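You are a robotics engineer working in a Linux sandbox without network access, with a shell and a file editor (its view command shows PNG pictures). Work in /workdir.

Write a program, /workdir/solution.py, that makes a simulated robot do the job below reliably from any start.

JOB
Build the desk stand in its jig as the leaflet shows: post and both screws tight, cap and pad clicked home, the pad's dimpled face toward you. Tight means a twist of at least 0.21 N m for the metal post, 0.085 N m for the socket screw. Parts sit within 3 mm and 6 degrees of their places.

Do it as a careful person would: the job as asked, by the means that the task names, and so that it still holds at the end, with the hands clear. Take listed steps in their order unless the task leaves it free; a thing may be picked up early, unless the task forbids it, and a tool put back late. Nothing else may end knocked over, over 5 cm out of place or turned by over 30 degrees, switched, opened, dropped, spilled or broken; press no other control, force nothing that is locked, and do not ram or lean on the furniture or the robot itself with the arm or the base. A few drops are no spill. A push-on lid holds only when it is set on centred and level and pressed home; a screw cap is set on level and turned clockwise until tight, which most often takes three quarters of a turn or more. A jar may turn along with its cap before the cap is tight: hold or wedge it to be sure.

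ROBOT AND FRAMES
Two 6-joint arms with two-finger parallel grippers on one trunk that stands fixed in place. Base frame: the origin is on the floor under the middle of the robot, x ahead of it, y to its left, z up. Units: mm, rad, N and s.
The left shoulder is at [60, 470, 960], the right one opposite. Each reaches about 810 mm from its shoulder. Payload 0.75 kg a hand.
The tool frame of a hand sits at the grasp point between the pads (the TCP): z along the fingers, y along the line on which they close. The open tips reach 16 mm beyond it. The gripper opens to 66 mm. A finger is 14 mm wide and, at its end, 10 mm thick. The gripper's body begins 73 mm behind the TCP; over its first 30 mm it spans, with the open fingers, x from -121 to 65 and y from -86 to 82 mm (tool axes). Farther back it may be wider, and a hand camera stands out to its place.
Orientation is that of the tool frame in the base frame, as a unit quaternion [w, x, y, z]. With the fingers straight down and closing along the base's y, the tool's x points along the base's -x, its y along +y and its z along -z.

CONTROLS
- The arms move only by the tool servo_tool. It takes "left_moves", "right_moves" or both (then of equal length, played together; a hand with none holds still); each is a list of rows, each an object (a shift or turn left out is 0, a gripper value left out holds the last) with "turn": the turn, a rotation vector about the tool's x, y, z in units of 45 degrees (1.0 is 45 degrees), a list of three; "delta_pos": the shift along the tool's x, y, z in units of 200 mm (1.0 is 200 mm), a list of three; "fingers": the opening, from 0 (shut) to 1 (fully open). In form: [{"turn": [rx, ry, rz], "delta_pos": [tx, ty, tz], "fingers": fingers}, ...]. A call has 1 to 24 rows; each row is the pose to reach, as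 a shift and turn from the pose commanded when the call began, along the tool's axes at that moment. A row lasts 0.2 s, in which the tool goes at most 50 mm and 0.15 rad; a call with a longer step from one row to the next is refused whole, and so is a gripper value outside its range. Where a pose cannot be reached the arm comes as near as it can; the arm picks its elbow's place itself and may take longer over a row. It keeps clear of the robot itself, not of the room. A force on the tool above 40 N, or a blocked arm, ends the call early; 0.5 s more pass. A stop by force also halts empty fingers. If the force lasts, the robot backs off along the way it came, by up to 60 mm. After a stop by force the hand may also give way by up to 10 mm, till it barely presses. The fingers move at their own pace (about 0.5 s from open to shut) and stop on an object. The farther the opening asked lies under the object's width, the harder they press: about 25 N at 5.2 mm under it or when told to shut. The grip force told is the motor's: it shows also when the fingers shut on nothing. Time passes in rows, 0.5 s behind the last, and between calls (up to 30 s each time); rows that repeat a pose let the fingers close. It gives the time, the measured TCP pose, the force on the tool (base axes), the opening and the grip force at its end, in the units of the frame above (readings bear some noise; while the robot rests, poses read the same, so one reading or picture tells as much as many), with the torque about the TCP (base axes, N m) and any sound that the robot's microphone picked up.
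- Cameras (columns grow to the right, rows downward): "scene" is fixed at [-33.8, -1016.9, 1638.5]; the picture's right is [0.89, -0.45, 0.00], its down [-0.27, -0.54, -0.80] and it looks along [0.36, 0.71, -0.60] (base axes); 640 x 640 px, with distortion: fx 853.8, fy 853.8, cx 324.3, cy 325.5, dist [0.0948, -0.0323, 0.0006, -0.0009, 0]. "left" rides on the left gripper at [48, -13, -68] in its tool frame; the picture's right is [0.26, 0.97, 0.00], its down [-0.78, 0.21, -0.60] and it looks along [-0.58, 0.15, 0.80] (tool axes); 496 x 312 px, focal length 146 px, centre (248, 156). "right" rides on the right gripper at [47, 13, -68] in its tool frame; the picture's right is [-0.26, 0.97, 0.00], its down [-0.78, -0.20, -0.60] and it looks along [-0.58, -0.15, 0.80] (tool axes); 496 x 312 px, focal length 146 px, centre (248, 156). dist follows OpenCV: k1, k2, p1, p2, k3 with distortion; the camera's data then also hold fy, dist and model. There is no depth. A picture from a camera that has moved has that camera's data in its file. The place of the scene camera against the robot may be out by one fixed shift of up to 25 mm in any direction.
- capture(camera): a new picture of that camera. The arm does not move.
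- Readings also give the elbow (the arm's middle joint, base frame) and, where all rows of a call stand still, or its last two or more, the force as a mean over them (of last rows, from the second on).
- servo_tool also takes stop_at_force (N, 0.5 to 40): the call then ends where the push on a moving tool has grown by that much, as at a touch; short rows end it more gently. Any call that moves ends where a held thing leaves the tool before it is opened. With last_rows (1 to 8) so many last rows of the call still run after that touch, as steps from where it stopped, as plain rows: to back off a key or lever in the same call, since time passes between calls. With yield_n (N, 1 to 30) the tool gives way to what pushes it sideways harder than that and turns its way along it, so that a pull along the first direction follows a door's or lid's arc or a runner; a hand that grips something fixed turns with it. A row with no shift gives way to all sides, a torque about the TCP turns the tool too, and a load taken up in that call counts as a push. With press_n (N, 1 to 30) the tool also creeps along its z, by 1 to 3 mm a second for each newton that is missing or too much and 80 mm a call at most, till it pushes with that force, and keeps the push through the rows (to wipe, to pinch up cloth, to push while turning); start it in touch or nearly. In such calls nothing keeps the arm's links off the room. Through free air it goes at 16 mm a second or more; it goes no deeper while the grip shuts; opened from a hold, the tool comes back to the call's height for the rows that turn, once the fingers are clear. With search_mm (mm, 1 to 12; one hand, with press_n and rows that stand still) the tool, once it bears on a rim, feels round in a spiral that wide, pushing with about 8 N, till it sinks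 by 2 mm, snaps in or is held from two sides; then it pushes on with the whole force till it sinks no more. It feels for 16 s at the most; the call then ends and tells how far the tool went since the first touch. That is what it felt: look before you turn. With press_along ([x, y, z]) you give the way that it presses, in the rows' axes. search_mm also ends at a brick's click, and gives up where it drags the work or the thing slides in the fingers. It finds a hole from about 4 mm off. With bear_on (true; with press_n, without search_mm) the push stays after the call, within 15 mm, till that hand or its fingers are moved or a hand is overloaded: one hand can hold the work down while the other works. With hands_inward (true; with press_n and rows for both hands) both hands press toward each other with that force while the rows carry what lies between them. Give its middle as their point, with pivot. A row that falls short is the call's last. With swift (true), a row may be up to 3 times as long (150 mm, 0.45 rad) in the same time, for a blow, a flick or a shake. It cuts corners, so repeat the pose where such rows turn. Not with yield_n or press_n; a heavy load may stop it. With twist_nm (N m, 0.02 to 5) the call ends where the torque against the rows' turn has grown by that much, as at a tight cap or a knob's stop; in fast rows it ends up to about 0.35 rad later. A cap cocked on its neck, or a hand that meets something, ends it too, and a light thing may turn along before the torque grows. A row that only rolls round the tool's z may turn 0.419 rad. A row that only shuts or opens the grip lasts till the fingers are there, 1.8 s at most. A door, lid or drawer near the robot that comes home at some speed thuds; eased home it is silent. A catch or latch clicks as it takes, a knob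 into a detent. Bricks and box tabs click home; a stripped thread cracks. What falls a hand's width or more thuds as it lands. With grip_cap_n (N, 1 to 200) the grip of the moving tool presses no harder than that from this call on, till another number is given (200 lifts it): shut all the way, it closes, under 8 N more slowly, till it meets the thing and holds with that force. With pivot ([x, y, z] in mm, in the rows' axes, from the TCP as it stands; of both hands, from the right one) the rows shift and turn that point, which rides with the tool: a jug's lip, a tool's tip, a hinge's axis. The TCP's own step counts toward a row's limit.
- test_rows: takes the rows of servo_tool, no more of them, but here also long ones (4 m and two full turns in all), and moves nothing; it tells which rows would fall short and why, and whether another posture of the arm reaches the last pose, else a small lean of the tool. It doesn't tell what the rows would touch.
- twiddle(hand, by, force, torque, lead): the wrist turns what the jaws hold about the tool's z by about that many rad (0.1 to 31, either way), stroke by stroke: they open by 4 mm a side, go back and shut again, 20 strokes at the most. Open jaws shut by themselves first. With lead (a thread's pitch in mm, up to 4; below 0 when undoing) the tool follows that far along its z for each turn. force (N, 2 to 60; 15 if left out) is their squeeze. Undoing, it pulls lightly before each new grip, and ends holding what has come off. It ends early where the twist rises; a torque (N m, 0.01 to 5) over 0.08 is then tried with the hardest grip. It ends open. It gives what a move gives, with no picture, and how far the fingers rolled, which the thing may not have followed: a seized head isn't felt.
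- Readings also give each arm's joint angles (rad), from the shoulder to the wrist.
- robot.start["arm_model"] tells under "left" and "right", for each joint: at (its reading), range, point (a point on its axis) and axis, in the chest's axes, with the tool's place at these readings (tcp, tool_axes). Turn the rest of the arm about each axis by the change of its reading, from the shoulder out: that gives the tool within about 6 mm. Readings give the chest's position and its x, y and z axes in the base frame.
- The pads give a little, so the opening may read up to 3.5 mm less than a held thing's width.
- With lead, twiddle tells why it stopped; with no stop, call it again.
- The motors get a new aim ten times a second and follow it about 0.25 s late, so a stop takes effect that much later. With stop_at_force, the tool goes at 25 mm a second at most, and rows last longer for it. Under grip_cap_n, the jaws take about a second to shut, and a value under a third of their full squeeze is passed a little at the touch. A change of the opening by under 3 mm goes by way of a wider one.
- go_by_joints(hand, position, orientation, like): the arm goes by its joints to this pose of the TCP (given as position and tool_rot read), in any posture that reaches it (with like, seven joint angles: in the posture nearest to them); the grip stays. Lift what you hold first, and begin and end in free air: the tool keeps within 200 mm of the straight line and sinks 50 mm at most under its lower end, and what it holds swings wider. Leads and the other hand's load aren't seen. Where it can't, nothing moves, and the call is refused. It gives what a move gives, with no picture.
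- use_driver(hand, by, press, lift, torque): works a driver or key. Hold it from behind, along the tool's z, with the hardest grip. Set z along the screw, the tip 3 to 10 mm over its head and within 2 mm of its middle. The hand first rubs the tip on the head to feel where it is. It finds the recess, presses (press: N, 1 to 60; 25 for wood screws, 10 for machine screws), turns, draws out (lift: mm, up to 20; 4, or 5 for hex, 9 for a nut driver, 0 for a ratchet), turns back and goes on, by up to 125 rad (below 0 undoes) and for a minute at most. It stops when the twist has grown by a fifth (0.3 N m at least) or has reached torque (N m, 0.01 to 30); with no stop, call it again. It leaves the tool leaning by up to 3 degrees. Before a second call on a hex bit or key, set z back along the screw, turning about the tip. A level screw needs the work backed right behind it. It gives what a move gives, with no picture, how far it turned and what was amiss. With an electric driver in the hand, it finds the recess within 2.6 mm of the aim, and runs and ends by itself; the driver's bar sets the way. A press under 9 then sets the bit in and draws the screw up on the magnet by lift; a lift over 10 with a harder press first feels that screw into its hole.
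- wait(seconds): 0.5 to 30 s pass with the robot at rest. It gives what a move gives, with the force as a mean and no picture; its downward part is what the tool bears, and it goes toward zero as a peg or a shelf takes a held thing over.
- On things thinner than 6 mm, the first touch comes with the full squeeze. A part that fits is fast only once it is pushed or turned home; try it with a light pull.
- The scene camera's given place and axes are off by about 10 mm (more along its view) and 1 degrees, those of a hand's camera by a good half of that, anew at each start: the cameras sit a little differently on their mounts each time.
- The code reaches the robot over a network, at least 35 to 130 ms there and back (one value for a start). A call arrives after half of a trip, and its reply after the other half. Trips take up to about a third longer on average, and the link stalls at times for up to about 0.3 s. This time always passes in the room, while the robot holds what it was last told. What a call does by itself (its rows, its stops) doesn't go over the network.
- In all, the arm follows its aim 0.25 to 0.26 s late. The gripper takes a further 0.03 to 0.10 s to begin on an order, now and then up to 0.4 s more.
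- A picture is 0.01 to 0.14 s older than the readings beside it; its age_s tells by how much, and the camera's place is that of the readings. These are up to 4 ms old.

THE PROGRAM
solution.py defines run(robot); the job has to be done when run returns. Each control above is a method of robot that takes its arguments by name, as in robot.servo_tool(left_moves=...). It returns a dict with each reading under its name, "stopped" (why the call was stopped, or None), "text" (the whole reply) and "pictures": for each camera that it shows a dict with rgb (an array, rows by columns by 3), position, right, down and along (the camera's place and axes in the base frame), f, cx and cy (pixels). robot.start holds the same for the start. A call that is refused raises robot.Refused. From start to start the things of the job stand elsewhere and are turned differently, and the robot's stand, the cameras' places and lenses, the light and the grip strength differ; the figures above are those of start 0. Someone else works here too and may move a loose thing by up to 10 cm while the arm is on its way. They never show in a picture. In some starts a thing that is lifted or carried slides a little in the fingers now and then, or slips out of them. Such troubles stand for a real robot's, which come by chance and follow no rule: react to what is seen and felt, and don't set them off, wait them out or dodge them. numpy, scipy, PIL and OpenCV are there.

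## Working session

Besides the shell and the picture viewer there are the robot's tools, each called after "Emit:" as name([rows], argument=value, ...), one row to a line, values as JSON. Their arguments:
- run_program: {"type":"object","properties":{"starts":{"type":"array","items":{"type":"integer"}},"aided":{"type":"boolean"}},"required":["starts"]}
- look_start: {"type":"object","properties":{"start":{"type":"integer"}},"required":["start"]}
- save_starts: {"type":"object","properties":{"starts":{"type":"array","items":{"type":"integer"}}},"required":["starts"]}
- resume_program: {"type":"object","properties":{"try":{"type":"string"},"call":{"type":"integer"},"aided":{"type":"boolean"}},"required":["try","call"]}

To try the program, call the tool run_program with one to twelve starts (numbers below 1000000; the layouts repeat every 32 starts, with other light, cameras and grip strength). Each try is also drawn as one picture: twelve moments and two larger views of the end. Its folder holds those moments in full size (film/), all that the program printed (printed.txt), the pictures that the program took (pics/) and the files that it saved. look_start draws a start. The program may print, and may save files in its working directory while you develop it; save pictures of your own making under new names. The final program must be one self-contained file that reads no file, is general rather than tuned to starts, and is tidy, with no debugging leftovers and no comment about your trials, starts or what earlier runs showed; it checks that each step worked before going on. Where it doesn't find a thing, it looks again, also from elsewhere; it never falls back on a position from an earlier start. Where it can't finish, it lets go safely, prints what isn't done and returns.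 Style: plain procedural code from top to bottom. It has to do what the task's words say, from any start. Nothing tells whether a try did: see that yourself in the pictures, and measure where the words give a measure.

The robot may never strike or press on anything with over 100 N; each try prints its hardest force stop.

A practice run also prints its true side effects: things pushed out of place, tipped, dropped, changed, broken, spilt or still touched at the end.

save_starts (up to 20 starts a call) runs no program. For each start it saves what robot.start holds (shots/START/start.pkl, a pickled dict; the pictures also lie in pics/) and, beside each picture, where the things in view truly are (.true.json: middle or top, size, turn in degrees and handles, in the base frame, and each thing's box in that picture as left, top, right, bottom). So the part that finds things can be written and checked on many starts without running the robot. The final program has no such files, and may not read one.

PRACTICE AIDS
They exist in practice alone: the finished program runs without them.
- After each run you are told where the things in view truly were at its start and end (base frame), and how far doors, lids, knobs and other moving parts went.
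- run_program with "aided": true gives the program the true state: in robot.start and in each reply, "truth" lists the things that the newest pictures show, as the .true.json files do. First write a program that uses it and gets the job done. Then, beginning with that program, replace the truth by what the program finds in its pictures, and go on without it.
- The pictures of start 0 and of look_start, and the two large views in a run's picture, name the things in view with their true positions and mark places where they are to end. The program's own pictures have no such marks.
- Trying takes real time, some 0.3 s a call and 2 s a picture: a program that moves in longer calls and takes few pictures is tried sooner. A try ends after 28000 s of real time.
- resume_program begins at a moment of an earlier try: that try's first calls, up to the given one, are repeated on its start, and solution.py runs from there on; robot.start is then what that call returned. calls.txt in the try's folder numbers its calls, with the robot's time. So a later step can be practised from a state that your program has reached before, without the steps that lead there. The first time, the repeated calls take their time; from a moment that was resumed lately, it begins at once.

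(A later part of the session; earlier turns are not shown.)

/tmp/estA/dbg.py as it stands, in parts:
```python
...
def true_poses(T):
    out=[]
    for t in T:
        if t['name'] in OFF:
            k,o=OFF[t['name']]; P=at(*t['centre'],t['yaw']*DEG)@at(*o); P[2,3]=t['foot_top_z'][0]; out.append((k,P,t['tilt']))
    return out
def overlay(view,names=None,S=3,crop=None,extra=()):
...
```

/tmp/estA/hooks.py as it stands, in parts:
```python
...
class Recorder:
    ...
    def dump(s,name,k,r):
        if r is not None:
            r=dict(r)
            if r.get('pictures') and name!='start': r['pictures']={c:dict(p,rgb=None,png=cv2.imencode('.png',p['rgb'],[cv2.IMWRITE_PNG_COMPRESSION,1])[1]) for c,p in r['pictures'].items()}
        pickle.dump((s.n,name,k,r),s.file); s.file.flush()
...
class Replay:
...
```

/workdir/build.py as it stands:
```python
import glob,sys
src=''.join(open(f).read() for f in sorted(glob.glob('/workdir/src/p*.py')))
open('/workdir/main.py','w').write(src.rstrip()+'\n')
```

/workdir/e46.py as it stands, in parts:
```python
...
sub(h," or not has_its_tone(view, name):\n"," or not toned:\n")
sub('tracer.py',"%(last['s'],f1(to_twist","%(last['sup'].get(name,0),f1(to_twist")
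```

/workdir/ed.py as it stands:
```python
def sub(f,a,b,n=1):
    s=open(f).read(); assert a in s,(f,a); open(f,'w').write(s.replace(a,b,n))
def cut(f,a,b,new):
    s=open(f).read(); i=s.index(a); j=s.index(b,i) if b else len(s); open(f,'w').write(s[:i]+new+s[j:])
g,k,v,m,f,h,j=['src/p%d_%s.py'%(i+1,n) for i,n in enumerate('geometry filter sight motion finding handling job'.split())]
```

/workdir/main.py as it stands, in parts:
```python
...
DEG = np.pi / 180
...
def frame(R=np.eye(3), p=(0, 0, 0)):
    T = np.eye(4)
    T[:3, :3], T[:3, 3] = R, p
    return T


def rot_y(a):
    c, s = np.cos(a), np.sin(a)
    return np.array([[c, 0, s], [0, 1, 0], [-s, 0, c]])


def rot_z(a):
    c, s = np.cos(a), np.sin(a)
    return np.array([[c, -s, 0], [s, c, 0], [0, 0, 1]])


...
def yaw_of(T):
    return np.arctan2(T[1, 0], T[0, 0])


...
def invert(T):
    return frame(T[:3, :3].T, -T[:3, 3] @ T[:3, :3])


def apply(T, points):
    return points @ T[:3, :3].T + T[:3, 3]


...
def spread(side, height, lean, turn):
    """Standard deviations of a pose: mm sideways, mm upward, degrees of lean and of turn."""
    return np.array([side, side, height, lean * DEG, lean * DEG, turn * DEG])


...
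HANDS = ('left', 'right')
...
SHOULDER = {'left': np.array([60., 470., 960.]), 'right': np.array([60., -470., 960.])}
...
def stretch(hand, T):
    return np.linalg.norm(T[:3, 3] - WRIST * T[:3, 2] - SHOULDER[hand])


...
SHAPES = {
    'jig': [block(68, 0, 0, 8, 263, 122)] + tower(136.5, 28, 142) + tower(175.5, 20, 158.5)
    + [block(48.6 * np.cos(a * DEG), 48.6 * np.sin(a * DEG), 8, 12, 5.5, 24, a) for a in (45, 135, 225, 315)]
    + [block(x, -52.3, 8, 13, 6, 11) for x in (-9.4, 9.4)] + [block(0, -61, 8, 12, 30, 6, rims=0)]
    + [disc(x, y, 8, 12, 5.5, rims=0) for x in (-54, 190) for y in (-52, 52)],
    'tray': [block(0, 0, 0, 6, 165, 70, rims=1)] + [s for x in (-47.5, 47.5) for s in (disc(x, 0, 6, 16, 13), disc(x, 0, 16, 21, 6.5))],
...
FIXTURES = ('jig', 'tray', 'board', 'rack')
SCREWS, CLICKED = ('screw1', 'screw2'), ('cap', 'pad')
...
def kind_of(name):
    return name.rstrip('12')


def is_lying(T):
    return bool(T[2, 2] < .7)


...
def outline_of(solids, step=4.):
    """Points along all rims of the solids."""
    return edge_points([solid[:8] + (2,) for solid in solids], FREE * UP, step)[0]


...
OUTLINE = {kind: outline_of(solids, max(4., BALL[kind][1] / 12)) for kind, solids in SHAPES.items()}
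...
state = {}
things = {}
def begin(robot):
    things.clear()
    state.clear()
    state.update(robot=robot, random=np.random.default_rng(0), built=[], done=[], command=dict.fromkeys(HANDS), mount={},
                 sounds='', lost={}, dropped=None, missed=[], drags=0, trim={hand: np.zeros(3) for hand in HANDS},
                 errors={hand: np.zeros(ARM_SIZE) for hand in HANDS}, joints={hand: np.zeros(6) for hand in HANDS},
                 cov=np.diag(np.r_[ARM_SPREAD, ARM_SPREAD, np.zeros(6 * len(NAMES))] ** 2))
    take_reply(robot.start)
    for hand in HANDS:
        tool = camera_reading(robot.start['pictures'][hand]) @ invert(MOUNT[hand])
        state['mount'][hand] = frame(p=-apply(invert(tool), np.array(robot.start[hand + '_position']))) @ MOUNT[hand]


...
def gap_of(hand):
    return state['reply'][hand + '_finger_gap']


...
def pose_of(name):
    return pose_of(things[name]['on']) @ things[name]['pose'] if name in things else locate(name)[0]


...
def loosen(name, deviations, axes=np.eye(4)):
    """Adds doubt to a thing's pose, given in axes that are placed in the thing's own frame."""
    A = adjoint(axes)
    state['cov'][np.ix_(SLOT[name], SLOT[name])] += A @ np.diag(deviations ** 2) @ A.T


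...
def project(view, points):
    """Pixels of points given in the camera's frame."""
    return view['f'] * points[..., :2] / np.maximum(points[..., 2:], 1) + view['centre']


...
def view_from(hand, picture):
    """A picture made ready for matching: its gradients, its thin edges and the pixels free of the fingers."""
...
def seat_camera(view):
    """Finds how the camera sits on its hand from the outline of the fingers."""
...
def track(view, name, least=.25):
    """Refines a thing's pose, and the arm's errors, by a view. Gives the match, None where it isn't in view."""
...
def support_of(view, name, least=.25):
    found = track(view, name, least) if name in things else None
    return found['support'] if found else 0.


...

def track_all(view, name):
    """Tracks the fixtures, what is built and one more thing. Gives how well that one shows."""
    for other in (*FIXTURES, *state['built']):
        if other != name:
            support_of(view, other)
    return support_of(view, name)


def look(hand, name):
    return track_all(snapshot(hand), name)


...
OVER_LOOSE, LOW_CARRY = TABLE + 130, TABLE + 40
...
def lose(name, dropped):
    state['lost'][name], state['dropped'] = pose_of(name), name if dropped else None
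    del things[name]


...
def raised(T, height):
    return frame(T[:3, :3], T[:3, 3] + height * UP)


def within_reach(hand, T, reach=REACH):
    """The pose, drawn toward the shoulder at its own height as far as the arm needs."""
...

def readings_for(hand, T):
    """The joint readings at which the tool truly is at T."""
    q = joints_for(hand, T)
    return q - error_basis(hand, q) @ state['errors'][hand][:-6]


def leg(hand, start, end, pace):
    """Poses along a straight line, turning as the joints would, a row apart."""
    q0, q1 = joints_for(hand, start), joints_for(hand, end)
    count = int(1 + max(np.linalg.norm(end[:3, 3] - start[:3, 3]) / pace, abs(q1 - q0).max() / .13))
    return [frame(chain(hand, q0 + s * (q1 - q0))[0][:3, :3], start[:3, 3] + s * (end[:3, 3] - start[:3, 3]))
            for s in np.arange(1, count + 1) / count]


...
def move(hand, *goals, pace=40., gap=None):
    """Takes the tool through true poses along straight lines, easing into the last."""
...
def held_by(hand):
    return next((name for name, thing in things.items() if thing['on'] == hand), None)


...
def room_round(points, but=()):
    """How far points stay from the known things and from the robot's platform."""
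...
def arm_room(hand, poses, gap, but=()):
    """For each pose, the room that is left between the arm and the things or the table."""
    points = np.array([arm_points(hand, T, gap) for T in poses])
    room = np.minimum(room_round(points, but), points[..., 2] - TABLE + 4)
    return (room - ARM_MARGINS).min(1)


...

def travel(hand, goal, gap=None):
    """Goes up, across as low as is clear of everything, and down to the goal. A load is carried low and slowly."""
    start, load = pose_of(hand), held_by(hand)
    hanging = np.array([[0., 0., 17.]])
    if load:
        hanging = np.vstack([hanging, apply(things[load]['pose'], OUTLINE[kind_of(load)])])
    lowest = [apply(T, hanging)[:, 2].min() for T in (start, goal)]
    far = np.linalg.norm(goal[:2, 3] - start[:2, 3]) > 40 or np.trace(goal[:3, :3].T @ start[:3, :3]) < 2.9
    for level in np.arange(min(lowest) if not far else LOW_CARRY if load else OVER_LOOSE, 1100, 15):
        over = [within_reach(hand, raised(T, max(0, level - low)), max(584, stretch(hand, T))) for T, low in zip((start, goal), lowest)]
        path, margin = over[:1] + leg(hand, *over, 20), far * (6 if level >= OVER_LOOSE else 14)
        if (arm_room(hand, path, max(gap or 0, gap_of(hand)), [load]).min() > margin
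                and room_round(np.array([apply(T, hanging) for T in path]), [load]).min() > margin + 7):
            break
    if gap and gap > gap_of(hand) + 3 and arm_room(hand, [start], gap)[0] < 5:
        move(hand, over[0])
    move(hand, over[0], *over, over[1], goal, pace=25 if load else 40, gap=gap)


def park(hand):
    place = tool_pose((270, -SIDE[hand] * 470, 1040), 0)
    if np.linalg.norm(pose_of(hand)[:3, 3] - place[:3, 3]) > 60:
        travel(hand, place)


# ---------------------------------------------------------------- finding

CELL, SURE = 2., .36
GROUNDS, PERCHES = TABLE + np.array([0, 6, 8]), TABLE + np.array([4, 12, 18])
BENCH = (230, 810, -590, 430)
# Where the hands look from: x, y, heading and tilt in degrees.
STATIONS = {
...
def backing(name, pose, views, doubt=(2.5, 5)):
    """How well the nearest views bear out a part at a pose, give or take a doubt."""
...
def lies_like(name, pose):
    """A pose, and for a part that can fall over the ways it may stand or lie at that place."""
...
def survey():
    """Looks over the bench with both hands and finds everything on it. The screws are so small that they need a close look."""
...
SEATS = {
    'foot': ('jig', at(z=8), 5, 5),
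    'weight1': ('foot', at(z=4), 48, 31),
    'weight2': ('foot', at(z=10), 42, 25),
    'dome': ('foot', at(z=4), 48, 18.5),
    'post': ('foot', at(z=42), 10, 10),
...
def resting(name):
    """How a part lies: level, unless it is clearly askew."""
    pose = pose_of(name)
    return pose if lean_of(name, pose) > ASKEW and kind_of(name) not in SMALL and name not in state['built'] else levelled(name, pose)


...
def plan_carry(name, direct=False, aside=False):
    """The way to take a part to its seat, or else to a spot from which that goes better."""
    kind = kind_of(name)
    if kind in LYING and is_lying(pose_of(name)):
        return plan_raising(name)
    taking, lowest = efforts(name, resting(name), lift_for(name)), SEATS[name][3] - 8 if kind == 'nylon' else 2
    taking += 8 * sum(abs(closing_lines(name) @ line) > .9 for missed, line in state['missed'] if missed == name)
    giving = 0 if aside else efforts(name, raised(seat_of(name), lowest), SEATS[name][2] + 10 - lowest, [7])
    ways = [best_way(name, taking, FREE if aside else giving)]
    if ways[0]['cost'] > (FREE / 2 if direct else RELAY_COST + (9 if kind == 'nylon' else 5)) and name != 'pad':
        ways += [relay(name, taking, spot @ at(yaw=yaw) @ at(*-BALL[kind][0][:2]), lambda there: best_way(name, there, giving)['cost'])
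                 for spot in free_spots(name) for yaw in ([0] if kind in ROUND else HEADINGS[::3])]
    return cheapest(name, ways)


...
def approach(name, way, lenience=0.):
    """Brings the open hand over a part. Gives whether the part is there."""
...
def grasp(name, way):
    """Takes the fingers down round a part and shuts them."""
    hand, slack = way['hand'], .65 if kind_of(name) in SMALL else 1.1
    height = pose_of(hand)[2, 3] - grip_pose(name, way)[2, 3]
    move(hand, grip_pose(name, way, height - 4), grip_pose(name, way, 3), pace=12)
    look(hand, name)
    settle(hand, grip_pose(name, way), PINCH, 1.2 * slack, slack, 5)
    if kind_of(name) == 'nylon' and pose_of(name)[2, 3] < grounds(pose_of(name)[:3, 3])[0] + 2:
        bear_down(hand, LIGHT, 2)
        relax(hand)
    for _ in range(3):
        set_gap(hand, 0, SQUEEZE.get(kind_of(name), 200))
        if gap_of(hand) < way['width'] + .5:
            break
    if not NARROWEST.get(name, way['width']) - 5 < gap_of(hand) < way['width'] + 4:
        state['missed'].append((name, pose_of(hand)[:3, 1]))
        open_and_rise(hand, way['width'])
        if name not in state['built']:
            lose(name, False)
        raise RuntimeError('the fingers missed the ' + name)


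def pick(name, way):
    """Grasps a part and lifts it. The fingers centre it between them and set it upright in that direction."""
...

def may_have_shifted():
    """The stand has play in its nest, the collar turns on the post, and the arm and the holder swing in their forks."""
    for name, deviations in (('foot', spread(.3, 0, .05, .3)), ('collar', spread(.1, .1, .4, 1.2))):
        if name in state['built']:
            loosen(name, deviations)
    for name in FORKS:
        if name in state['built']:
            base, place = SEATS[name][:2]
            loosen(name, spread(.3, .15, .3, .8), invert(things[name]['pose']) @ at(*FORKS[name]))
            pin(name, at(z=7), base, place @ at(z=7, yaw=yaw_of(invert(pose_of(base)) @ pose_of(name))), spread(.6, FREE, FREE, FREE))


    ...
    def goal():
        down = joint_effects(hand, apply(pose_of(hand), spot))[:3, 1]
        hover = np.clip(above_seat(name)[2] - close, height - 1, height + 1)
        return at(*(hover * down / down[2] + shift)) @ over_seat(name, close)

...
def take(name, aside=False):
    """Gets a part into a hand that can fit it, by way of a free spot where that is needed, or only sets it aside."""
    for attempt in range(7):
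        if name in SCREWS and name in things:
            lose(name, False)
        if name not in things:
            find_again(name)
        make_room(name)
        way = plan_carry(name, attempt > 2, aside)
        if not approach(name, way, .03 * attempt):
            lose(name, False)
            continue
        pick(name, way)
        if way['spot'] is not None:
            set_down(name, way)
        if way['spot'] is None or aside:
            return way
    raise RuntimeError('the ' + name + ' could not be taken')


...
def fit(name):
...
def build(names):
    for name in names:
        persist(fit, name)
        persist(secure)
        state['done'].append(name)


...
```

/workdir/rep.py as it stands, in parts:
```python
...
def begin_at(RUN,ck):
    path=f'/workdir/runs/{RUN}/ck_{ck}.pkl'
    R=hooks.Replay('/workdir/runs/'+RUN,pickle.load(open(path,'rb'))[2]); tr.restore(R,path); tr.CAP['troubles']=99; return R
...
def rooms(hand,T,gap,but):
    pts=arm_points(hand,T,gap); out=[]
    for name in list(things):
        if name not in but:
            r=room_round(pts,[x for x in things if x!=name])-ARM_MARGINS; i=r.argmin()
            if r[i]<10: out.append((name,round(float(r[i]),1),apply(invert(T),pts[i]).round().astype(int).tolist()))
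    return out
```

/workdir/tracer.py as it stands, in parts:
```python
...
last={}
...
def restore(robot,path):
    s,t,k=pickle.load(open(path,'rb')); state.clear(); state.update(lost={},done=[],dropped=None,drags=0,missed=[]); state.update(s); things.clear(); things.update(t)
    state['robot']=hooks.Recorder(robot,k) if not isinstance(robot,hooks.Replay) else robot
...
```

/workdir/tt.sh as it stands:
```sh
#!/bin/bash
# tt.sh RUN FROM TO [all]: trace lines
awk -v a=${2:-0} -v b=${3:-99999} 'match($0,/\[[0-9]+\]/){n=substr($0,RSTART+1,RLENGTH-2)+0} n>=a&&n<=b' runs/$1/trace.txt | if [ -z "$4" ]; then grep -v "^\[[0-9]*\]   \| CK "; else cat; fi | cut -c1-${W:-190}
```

View /workdir/v/a.png

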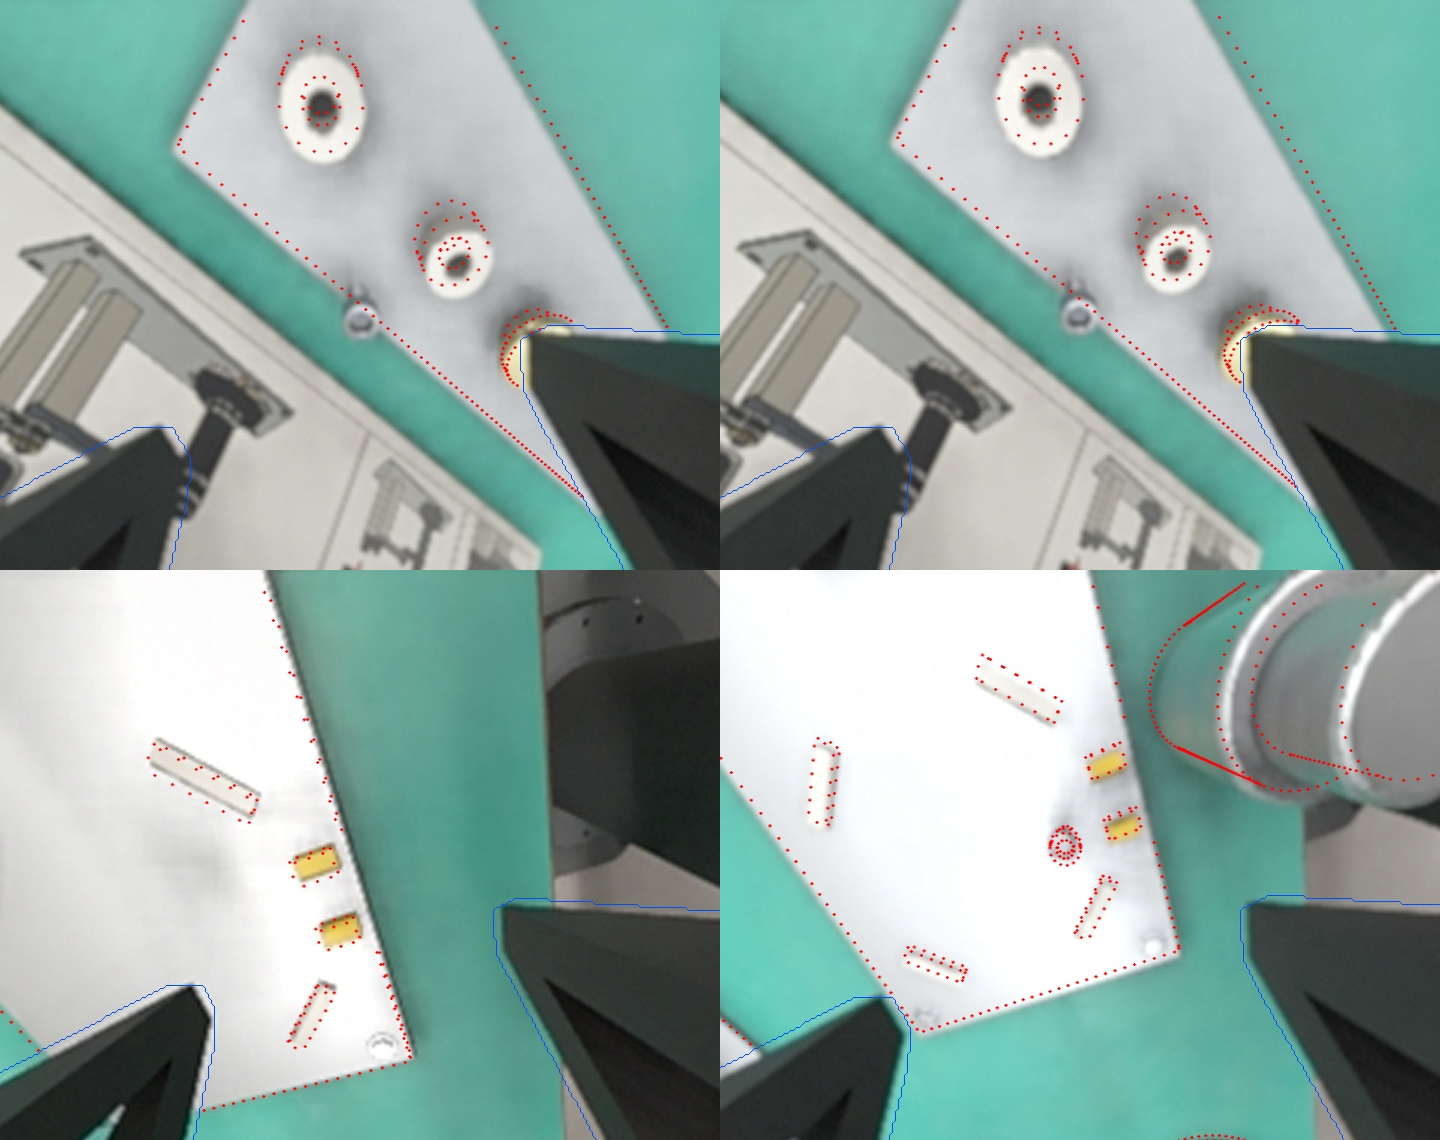

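```bash
cd /workdir; cat > e49.py <<'EOF'
from ed import *
sub(m,"def readings_for(hand, T):",'''def leaned_in(hand, T, reach):
    """The pose, leaned toward the shoulder about its own point as far as the arm needs."""
    out = np.arctan2(*(T[:3, 3] - SHOULDER[hand])[1::-1])
    poses = [frame(rot_z(out) @ rot_y(-lean) @ rot_z(-out) @ T[:3, :3], T[:3, 3]) for lean in np.arange(0, 37, 1.5) * DEG]
    return within_reach(hand, next((T for T in poses if stretch(hand, T) <= reach), poses[-1]), reach)


def readings_for(hand, T):''')
cut(m,"def travel(","def park(",'''def travel(hand, goal, gap=None):
    """Goes up, across as low as is clear of everything, and down to the goal. A load is carried low and slowly."""
    start, load = pose_of(hand), held_by(hand)
    hanging, pace = np.array([[0., 0., 17.]]), 25 if load else 40
    if load:
        hanging = np.vstack([hanging, apply(things[load]['pose'], OUTLINE[kind_of(load)])])

    def room_along(poses):
        return np.minimum(arm_room(hand, poses, max(gap or 0, gap_of(hand)), [load]),
                          room_round(np.array([apply(T, hanging) for T in poses]), [load]).min(1) - 7)

    def shaft(T, height):
        """Poses from a height down toward T. Beyond the arm's reach they are drawn in or, where that leaves no room, leaned in."""
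        steps = [raised(T, up) for up in np.linspace(height, 0, int(height / pace) + 1, endpoint=False)]
        drawn, leaned = ([fit(hand, step, max(584, stretch(hand, T))) for step in steps] for fit in (within_reach, leaned_in))
        room = np.minimum(room_along(drawn), 3).sum()
        return leaned if room < 3 * len(steps) and np.minimum(room_along(leaned), 3).sum() > room + 3 else drawn

    lowest = [apply(T, hanging)[:, 2].min() for T in (start, goal)]
    far = np.linalg.norm(goal[:2, 3] - start[:2, 3]) > 40 or np.trace(goal[:3, :3].T @ start[:3, :3]) < 2.9
    for level in np.arange(min(lowest) if not far else LOW_CARRY if load else OVER_LOOSE, 1100, 15):
        up, down = (shaft(T, max(0, level - low)) for T, low in zip((start, goal), lowest))
        if room_along(up[:1] + leg(hand, up[0], down[0], 20)).min() > far * (6 if level >= OVER_LOOSE else 14):
            break
    if gap and gap > gap_of(hand) + 3 and arm_room(hand, [start], gap)[0] < 5:
        move(hand, *up[::-1])
        del up[1:]
    move(hand, *up[::-1], up[0], down[0], *down, goal, pace=pace, gap=gap)


''')
sub(h,"        state['missed'].append((name, pose_of(hand)[:3, 1]))\n","")
sub(j,"""        if not approach(name, way, .03 * attempt):
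            lose(name, False)
            continue
        pick(name, way)
""","""        failed = state['failed']
        state['failed'] = failed + [(name, (resting(name) @ way['grip'])[:3, 1])]
        if not approach(name, way, .03 * attempt):
            state['failed'] = failed
            lose(name, False)
            continue
        pick(name, way)
        state['failed'] = failed
""")
sub(k,"missed=[]","failed=[]")
sub(h,"for missed, line in state['missed'] if missed == name","for other, line in state['failed'] if other == name")
sub('tracer.py',"missed=[])","failed=[])")
EOF
python e49.py; python build.py; cat > t55.py <<'EOF'
from rep import *
R=begin_at('054_start74','survey')
import time
def mv(hand,*goals,**k):
    print('move',[ (T[:3,3].round().astype(int).tolist(), round(np.arccos(-T[2,2])/DEG), rooms(hand,T,30,['screw2'])) for T in goals]); raise Halt
M.move=mv
name='screw2'; way=M.plan_carry(name,False,True); print(way['hand'],way['cost'],pose_of(name)[:3,3])
M.park=lambda h:None
t=time.time()
try: M.approach(name,way)
except Halt: print(time.time()-t)
EOF
python t55.py; ./tt.sh 054_start53 1030 1075 all | cut -c1-250
```

```text
right 14.694667525525901 [ 446.31 -186.42  758.  ]
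move [([452, -251, 870], 48, []), ([452, -251, 903], 48, []), ([452, -251, 936], 48, []), ([452, -251, 936], 48, []), ([455, -186, 939], 30, []), ([455, -186, 939], 30, []), ([455, -186, 899], 32, [('jig', 5.4, [10, -25, 16])]), ([455, -186, 859], 35, [('jig', 4.9, [10, -25, 16])]), ([455, -186, 819], 36, [('jig', 0.0, [65, -32, -62])])]
0.20085883140563965
[1030]   look r screw1:0.55
[1033]   settle 1 (0.0 -0.2 0.4) trim (-0.7 -0.4 0.9) stretch 579
ahead 1.5 lat -1.6 turned 0.0 [1036] stroke 2.91 gap 9.2 F 28 d(-0.0 -1.3 -1.7) z 913.6 M 0.01 [('arm', [365, 35, 892], 4, -90)]
[1039]   look r arm:0.14 screw1:0.13
[1051]   settle 4 (0.2 -0.4 3.0) trim (-0.9 -1.5 -5.0) stretch 580
[1052] !! Trouble: the fingers missed the screw1
[1056]   look r nylon1:0.22 arm:0.13 cup1:0.11 screw1:0.09
[1058]   look r arm:0.11 cup1:0.16 screw1:0.13
[1060]   look r arm:0.15 cup1:0.16 screw1:0.11
[1072]   settle 4 (0.4 0.8 3.3) trim (-1.0 -2.1 -5.0) stretch 579
[1073] !! Trouble: the fingers missed the screw1
```

```bash
cd /workdir; cat > t56.py <<'EOF'
from rep import *
R=begin_at('054_start53','nylon2'); state['missed']=[]
g=M.snapshot
def snap(hand):
    v=g(hand)
    if R.n in (1030,1039,1056): pickle.dump((v,{k:x for k,x in state.items() if k!='robot'},{k:dict(x) for k,x in things.items()},R.truth),open(f'/tmp/s53_{R.n}.pkl','wb'))
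    if R.n>=1056: raise Halt
    return v
M.snapshot=snap
try: M.build([x for x in SEATS if x not in state['built']])
except Halt: print('ok')
EOF
CODE=m054 python t56.py; cat > t57.py <<'EOF'
from rep import *
ims=[]
for n in (1039,1056):
  for scale in (0,3,5):
    v,s,t,truth=pickle.load(open(f'/tmp/s53_{n}.pkl','rb')); state.clear(); state.update(s); things.clear(); things.update(t)
    if scale: 
        for _ in range(scale*scale): M.may_have_shifted()
    r=M.track_all(v,'screw1')
    print(n,scale,{k:round(float(x),2) for k,x in tr.last['sup'].items()},apply(invert(pose_of('jig')),pose_of('screw1')[:3,3]).round(1),round(yaw_of(invert(pose_of('jig'))@pose_of('collar'))/DEG,1))
    ims.append(dbg.overlay(v,crop=(170,20,330,170),S=3)[...,::-1])
print([(t['name'],t['centre'],t['yaw']) for t in truth if t['centre'][2]>880])
cv2.imwrite('/workdir/v/a.png',np.vstack([np.hstack(ims[:3]),np.hstack(ims[3:])]))
EOF
python t57.py
```

```text
[1052] Trouble: the fingers missed the screw1
okTraceback (most recent call last):
  File "/workdir/t57.py", line 8, in <module>
    r=M.track_all(v,'screw1')
  File "/workdir/tracer.py", line 29, in <lambda>
    g=getattr(M,name); setattr(M,name,lambda *a,**k: f(g,*a,**k))
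                                                     ~^^^^^^^^^^
  File "/workdir/tracer.py", line 48, in _
    else: note('  look',hand[0],t)
          ~~~~^^^^^^^^^^^^^^^^^^^^
  File "/workdir/tracer.py", line 14, in note
    def note(*a): log(f"[{n()}]",*a)
                          ~^^
  File "/workdir/tracer.py", line 9, in n
    def n(): return state['robot'].n
                    ~~~~~^^^^^^^^^
KeyError: 'robot'
```

View /workdir/v/a.png

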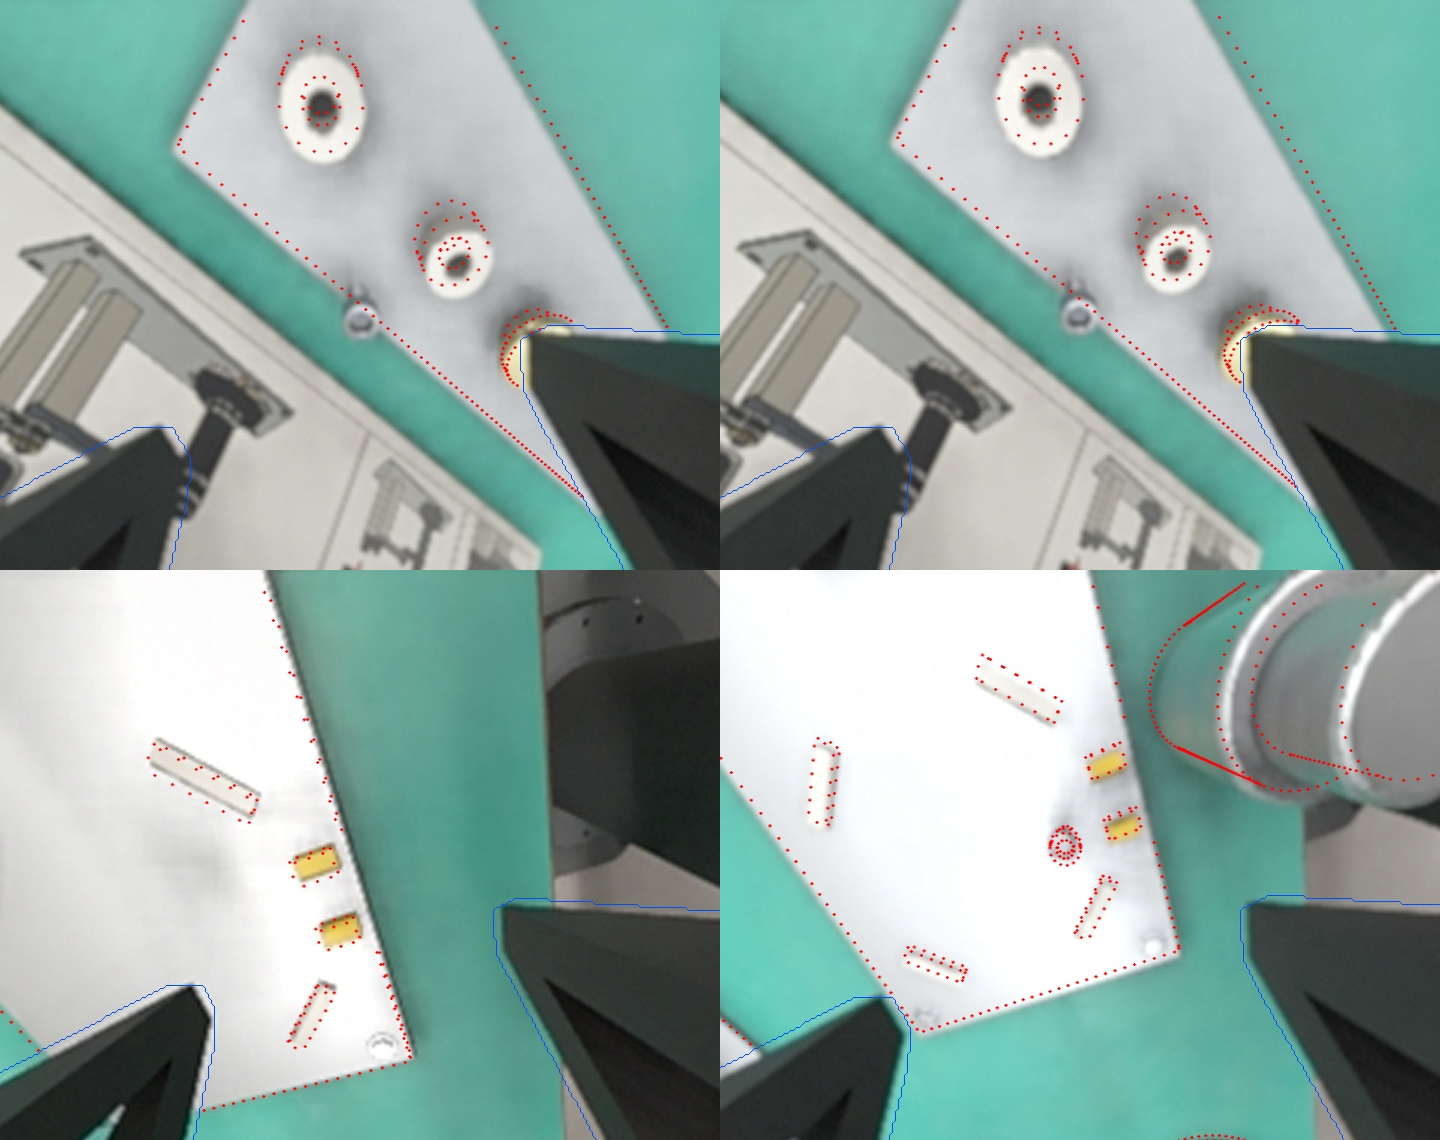

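```bash
cd /workdir; sed -i 's/^ims=\[\]/ims=[]; tr.n=lambda:0/' t57.py; python t57.py
```

```text
1039 0 {'jig': 0.55, 'tray': 0.51, 'board': 0.49, 'dome': 0.59, 'sleeve': 0.41, 'collar': 0.45, 'cap': 0.52, 'nylon1': 0.7, 'arm': 0.14, 'cup1': 0.26, 'screw1': 0.13} [ 52.1  -3.9 152.2] -6.1
1039 3 {'jig': 0.55, 'tray': 0.51, 'board': 0.49, 'dome': 0.58, 'sleeve': 0.35, 'collar': 0.44, 'cap': 0.52, 'nylon1': 0.66, 'arm': 0.52, 'cup1': 0.4, 'screw1': 0.48} [ 52.4   2.1 151.6] 1.1
1039 5 {'jig': 0.55, 'tray': 0.51, 'board': 0.49, 'dome': 0.58, 'sleeve': 0.41, 'collar': 0.47, 'cap': 0.52, 'nylon1': 0.52, 'arm': 0.51, 'cup1': 0.51, 'screw1': 0.48} [ 52.6   2.2 151.6] 2.3
1056 0 {'jig': 0.53, 'tray': 0.47, 'board': 0.47, 'foot': 0.55, 'dome': 0.6, 'sleeve': 0.43, 'collar': 0.33, 'cap': 0.58, 'nylon1': 0.22, 'arm': 0.13, 'cup1': 0.11, 'nylon2': 0.79, 'screw1': 0.09} [ 51.9  -3.9 152.2] -6.3
1056 3 {'jig': 0.53, 'tray': 0.47, 'board': 0.47, 'dome': 0.51, 'sleeve': 0.38, 'collar': 0.35, 'cap': 0.57, 'arm': 0.52, 'cup1': 0.6, 'nylon2': 0.79, 'screw1': 0.47} [ 52.    4.6 152.1] 3.0
1056 5 {'jig': 0.53, 'tray': 0.47, 'board': 0.47, 'dome': 0.54, 'sleeve': 0.35, 'collar': 0.36, 'cap': 0.58, 'arm': 0.53, 'cup1': 0.61, 'nylon2': 0.78, 'screw1': 0.46} [ 51.8   5.1 151.7] 4.4
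[('arm collar', [367.0, 35.0, 892.0], -86.0), ('swivel arm', [367.0, -39.0, 907.0], -93.0), ('nylon washer', [369.0, 5.0, 888.0], -127.0), ('brass cup washer', [370.0, 5.0, 907.0], -103.0), ('nylon washer', [365.0, -84.0, 907.0], -121.0), ('post cap', [365.0, 55.0, 906.0], 139.0)]
```

View /workdir/v/a.png

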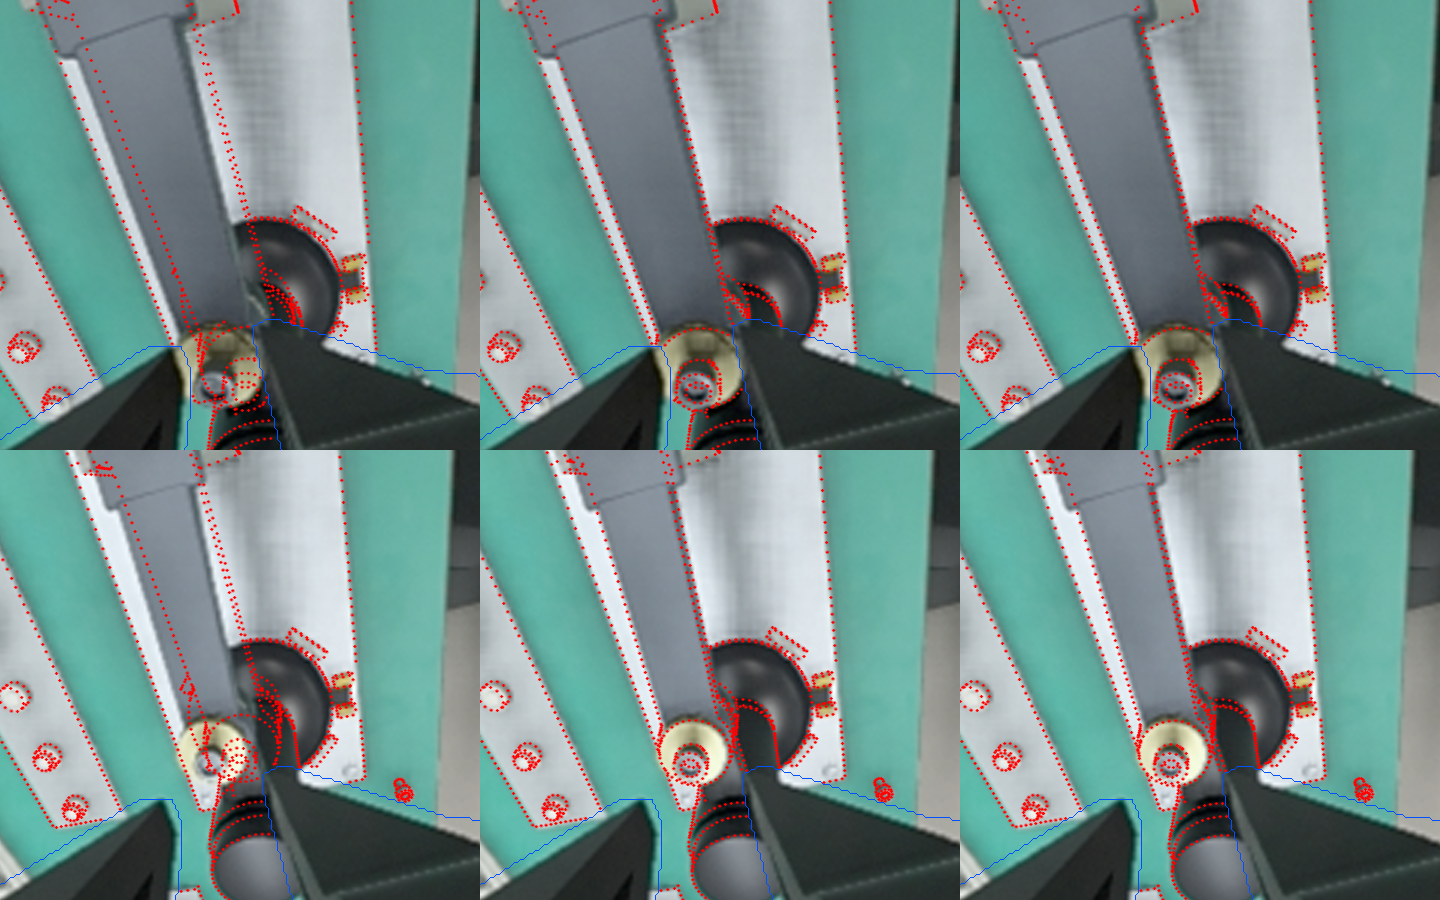

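```bash
cd /workdir; cat > e50.py <<'EOF'
from ed import *
cut(v,"def track_all(","def look(",'''def track_swing(view, name):
    """Tracks a part that swings about the post. Where it shows poorly, a wide swing is tried."""
    found = track(view, name)
    if found and found['support'] < .3 and found['size'] > 50:
        cov, least = state['cov'].copy(), found['support'] + .15
        may_have_shifted(4)
        if support_of(view, name, least) < least:
            state['cov'] = cov


def track_all(view, name):
    """Tracks the fixtures, what is built and one more thing. Gives how well that one shows.

    The arm goes first, since the parts that it hides are easily mistaken.
    """
    for other in (*FIXTURES, *sorted(state['built'], key=lambda other: other != 'arm')):
        if other == ('arm' if 'arm' in state['built'] else 'collar'):
            track_swing(view, other)
        elif other != name:
            support_of(view, other)
    return support_of(view, name)


''')
sub(h,"def may_have_shifted():","def may_have_shifted(scale=1):")
sub(h,"('collar', spread(.1, .1, .4, 1.2))","('collar', spread(.1, .1, .4, 1.2 * scale))")
sub(h,"loosen(name, spread(.3, .15, .3, .8), invert","loosen(name, spread(.3, .15, .3, .8 * scale), invert")
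EOF
python e50.py; python build.py; sed -i 's/for scale in (0,3,5)/for scale in (0,0,1)/' t57.py; python t57.py; for s in 16 20 23 26 53; do echo $s $(grep -c "look" runs/054_start$s/trace.txt) $(grep "look" runs/054_start$s/trace.txt | grep -c " arm:0\.[012]") $(grep "look" runs/054_start$s/trace.txt | grep -c "collar:0\.[012]"); done
```

```text
1039 0 {'jig': 0.55, 'tray': 0.51, 'board': 0.49, 'arm': 0.46, 'dome': 0.65, 'sleeve': 0.33, 'collar': 0.46, 'cap': 0.52, 'nylon1': 0.65, 'cup1': 0.43, 'screw1': 0.51} [ 52.3   1.4 151.4] 0.2
1039 0 {'jig': 0.55, 'tray': 0.51, 'board': 0.49, 'arm': 0.46, 'dome': 0.65, 'sleeve': 0.33, 'collar': 0.46, 'cap': 0.52, 'nylon1': 0.65, 'cup1': 0.43, 'screw1': 0.51} [ 52.3   1.4 151.4] 0.2
1039 1 {'jig': 0.55, 'tray': 0.51, 'board': 0.49, 'arm': 0.45, 'dome': 0.63, 'sleeve': 0.35, 'collar': 0.48, 'cap': 0.52, 'nylon1': 0.66, 'cup1': 0.47, 'screw1': 0.5} [ 52.3   1.7 151.2] 0.6
1056 0 {'jig': 0.53, 'tray': 0.47, 'board': 0.47, 'arm': 0.48, 'foot': 0.68, 'dome': 0.72, 'sleeve': 0.32, 'collar': 0.51, 'cap': 0.54, 'nylon1': 0.42, 'cup1': 0.58, 'nylon2': 0.79, 'screw1': 0.47} [ 51.8   3.8 152. ] 3.5
1056 0 {'jig': 0.53, 'tray': 0.47, 'board': 0.47, 'arm': 0.48, 'foot': 0.68, 'dome': 0.72, 'sleeve': 0.32, 'collar': 0.51, 'cap': 0.54, 'nylon1': 0.42, 'cup1': 0.58, 'nylon2': 0.79, 'screw1': 0.47} [ 51.8   3.8 152. ] 3.5
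1056 1 {'jig': 0.53, 'tray': 0.47, 'board': 0.47, 'arm': 0.38, 'foot': 0.67, 'dome': 0.7, 'sleeve': 0.31, 'collar': 0.37, 'cap': 0.56, 'cup1': 0.23, 'nylon2': 0.79, 'screw1': 0.38} [ 52.1   1.2 152.6] -1.0
[('arm collar', [367.0, 35.0, 892.0], -86.0), ('swivel arm', [367.0, -39.0, 907.0], -93.0), ('nylon washer', [369.0, 5.0, 888.0], -127.0), ('brass cup washer', [370.0, 5.0, 907.0], -103.0), ('nylon washer', [365.0, -84.0, 907.0], -121.0), ('post cap', [365.0, 55.0, 906.0], 139.0)]
16 286 3 3
20 271 1 1
23 262 4 0
26 308 1 0
53 230 16 0
```

```bash
cd /workdir; mkdir -p /tmp/sc; cat > grab.py <<'EOF'
"""dev: pickle the close views of screws"""
import main as M, pickle, numpy as np, dbg, copy
from main import *
def install(tag,folder):
    got=[]; g=M.peek; s=M.seen_close
    def peek(*a):
        v=g(*a); got.append((v,copy.deepcopy({k:x for k,x in state.items() if k in ('errors','joints','cov','mount','built','leaflet','random')}),copy.deepcopy(things),state['robot'].truth)); return v
    def seen(name,guesses,*a):
        del got[:]; r=s(name,guesses,*a)
        if name in SCREWS and got:
            views=[{k:x for k,x in v.items() if k not in ('gradient',)} for vs in got for v in vs[0]]
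            views=[dict(hand=v['hand'],rgb=v['rgb'],gap=v['gap'],f=v['f'],centre=v['centre'],joints=v['joints']) for v in views]
            tru=[P[:3,3] for o in got for k,P,t in dbg.true_poses(o[3] or []) if k=='screw']
            pickle.dump((name,guesses,views,got[-1][1],got[-1][2],tru,r),open(f'{folder}/sc_{tag}_{state["robot"].n:04d}.pkl','wb'))
        return r
    M.peek=peek; M.seen_close=seen
EOF
cat > t58.py <<'EOF'
from rep import *
import grab
RUN=sys.argv[1]; grab.install(RUN,'/tmp/sc')
try:
    if len(sys.argv)>2:
        R=begin_at(RUN,sys.argv[2]); state['missed']=[]; M.build([x for x in SEATS if x not in state['built']])
    else:
        R=hooks.Replay('/workdir/runs/'+RUN); M.begin(R)
        for hand in HANDS: M.seat_camera(M.view_from(hand,R.start['pictures'][hand]))
        M.survey()
except BaseException as e: print(RUN,repr(e)[:100],R.n)
EOF
export CODE=m054; time ( (python t58.py 054_start19; python t58.py 054_start17) & (timeout 100 python t58.py 054_start17 cup2); wait ); ls /tmp/sc | wc -l
```

```text
054_start19 RuntimeError('an arm was stopped') 95
35
real	1m53.125s
user	3m18.766s
sys	0m1.551s
```

```bash
cd /workdir; unset CODE; cat > t59.py <<'EOF'
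import sys,os; os.environ['OPENBLAS_NUM_THREADS']='1'
import main as M, pickle, glob, numpy as np, cv2
from main import *
def rebuild(v):
    hand=v['hand']; M.gap_of=lambda h:v['gap']; M.joints_at=lambda *a:v['joints']; M.camera_reading=lambda p:np.eye(4)
    return M.view_from(hand,dict(rgb=v['rgb'],f=v['f'],cx=v['centre'][0]+.5,cy=v['centre'][1]+.5))
def load(p):
    name,guesses,views,s,t,tru,r=pickle.load(open(p,'rb')); state.clear(); state.update(s); things.clear(); things.update(t)
    return name,guesses,[rebuild(v) for v in views],tru,r
def parts(view,seen,name):
    mask = np.zeros(view['free'].shape, np.uint8)
    for solid in SHAPES[kind_of(name)]:
        cv2.fillConvexPoly(mask, cv2.convexHull(project(view, apply(seen, outline_of([solid]))).round().astype(np.int32)), 1)
    near, far = (cv2.dilate(mask, np.ones((size, size))) > 0 for size in (5, 11))
    return view['rgb'][(mask > 0) & view['free']].astype(float), view['rgb'][far & ~near & view['free']].astype(float)
def c2(inside,ring,q):
    if min(len(inside),len(ring))<8: return 0
    sc=np.median(ring,axis=0).max()+40
    a,b=(np.clip(5*np.percentile(abs(c[:,None]-ring).max(2),q,axis=1)/sc,0,1).mean() for c in (inside,ring))
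    return a-b
if __name__=='__main__':
  old=M.contrast_of; rec=[]
  def spy(view,seen,name):
    i,r=parts(view,seen,name); rec.append([old(view,seen,name),c2(i,r,25),c2(i,r,12),c2(i,r,5)]); return .3
  M.contrast_of=spy
  for p in sorted(glob.glob(sys.argv[1])):
    name,guesses,views,tru,r=load(p)
    if not views: continue
    out=[]
    for pose in lies_like(name,guesses[0]):
        del rec[:]; b=backing(name,pose,views,(4,10,.1)); out.append((is_lying(pose),b,*(np.mean(rec,0) if rec else np.zeros(4))))
    out=np.array(out); d=min([np.linalg.norm((t-guesses[0][:3,3])[:2]) for t in tru]+[99])
    s=''
    for ly in (0,1):
        o=out[out[:,0]==ly]; s+=' | '+'raw %2.0f'%(100*o[:,1].max())+' '+' '.join('%3.0f'%(100*(o[:,1]+.5*o[:,2+k]-.15).max()) for k in range(4))
    print(p[-16:-4],'TRUE ' if d<12 else '     ',guesses[0][:3,3].round().astype(int),s)
EOF
time python t59.py '/tmp/sc/*.pkl'
```

```text
start17_0057 TRUE  [298  64 750]  | raw 54  69  75  79  80 | raw 31  38  37  41  43
start17_0062       [304 -32 758]  | raw 24  12   4   9  11 | raw 38  32  28  33  31
start17_0066       [420 -24 750]  | raw 26  14   9   8  10 | raw 42  33  28  32  30
start17_0071       [544  80 756]  | raw 17  -2  11   9   7 | raw 28  21  22  19  18
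start17_0076       [308 -86 758]  | raw 26  31  34  37  39 | raw 44  35  43  43  44
start17_0081       [ 444 -520  756]  | raw 13  11   1   1   1 | raw 26  26  11  14  15
start17_0086       [490 356 750]  | raw 18  16  22  32  36 | raw 28  24  28  39  42
start17_0092       [ 422 -286  758]  | raw 24   5   4  11  11 | raw 43  26  22  29  31
start17_0097       [466 402 750]  | raw 15   9  14   9  12 | raw 25  15  22  25  25
start17_0102       [ 454 -358  756]  | raw 15  14   5   5   5 | raw 26  23  13  13  13
start17_1377       [304 -32 758]  | raw 19   3   2   6   7 | raw 27  24  10  16  18
start17_1395       [342 -49 760]  | raw 15  -7  -2  -2   0 | raw 24   9  11  12  11
start17_1401       [367 -47 760]  | raw 15  -2   2  -3  -1 | raw 48  33  31  35  34
start17_1407       [404 -47 760]  | raw 11  -1  -5  -5  -6 | raw 33  34  24  27  23
start17_1460       [ 426 -293  760]  | raw 18  13  15  10   7 | raw 34  28  26  27  25
start17_1465       [ 442 -529  758]  | raw 14  14   3   3   3 | raw 27  26  11  15  16
start17_1470       [532 -46 756]  | raw 39  38  38  35  35 | raw 24  34  34  35  23
start17_1476       [512   5 758]  | raw 12  -2  -9  -7  -4 | raw 26  23  10  13  16
start17_1480       [488  69 758]  | raw 14  16   1   1   1 | raw 29  25  17  20  20
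start17_1485       [ 567 -221  758]  | raw 14   7   4   6   4 | raw 29  20  16  18  17
start17_1489       [ 514 -225  758]  | raw 15  18   3   3   3 | raw 32  33  18  20  20
start17_1493 TRUE  [ 302 -256  750]  | raw 43  34  44  44  43 | raw 32  17  25  23  21
start17_1498       [304 -32 758]  | raw 25   6   4   8  11 | raw 28  26  11  16  18
start17_1516       [342 -51 760]  | raw 15  -3   8   9   5 | raw 26   9  27  27  25
start17_1521       [ 321 -108  760]  | raw 18   1   0  13  16 | raw 33  19  33  41  42
start17_1526       [356 -47 760]  | raw 14   1   2   1   1 | raw 23   7  21  22  21
start17_1578       [ 426 -293  760]  | raw 21  16  17  14  11 | raw 33  27  27  26  23
start19_0056 TRUE  [334 -82 758]  | raw 45  61  58  57  55 | raw 27  34  32  31  30
start19_0064       [308 -32 758]  | raw 27   5   8  12  13 | raw 35  26  25  25  25
start19_0069 TRUE  [ 576 -140  756]  | raw 44  29  48  52  51 | raw 28  16  21  24  21
start19_0074       [498 356 750]  | raw 19  15  23  34  36 | raw 31  30  31  40  40
start19_0079       [490  96 756]  | raw 15   7   7   6   4 | raw 31  29  34  28  25
start19_0083       [472 400 750]  | raw 15  10  14   3   1 | raw 27  22  29  28  20
start19_0088       [ 458 -518  756]  | raw 13  15   5   4   2 | raw 21  17  15  16  14
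start19_0093       [422 -28 758]  | raw 20  -0   9  14  13 | raw 27  21  20  18  16
real	0m54.933s
user	0m54.866s
sys	0m0.124s
```

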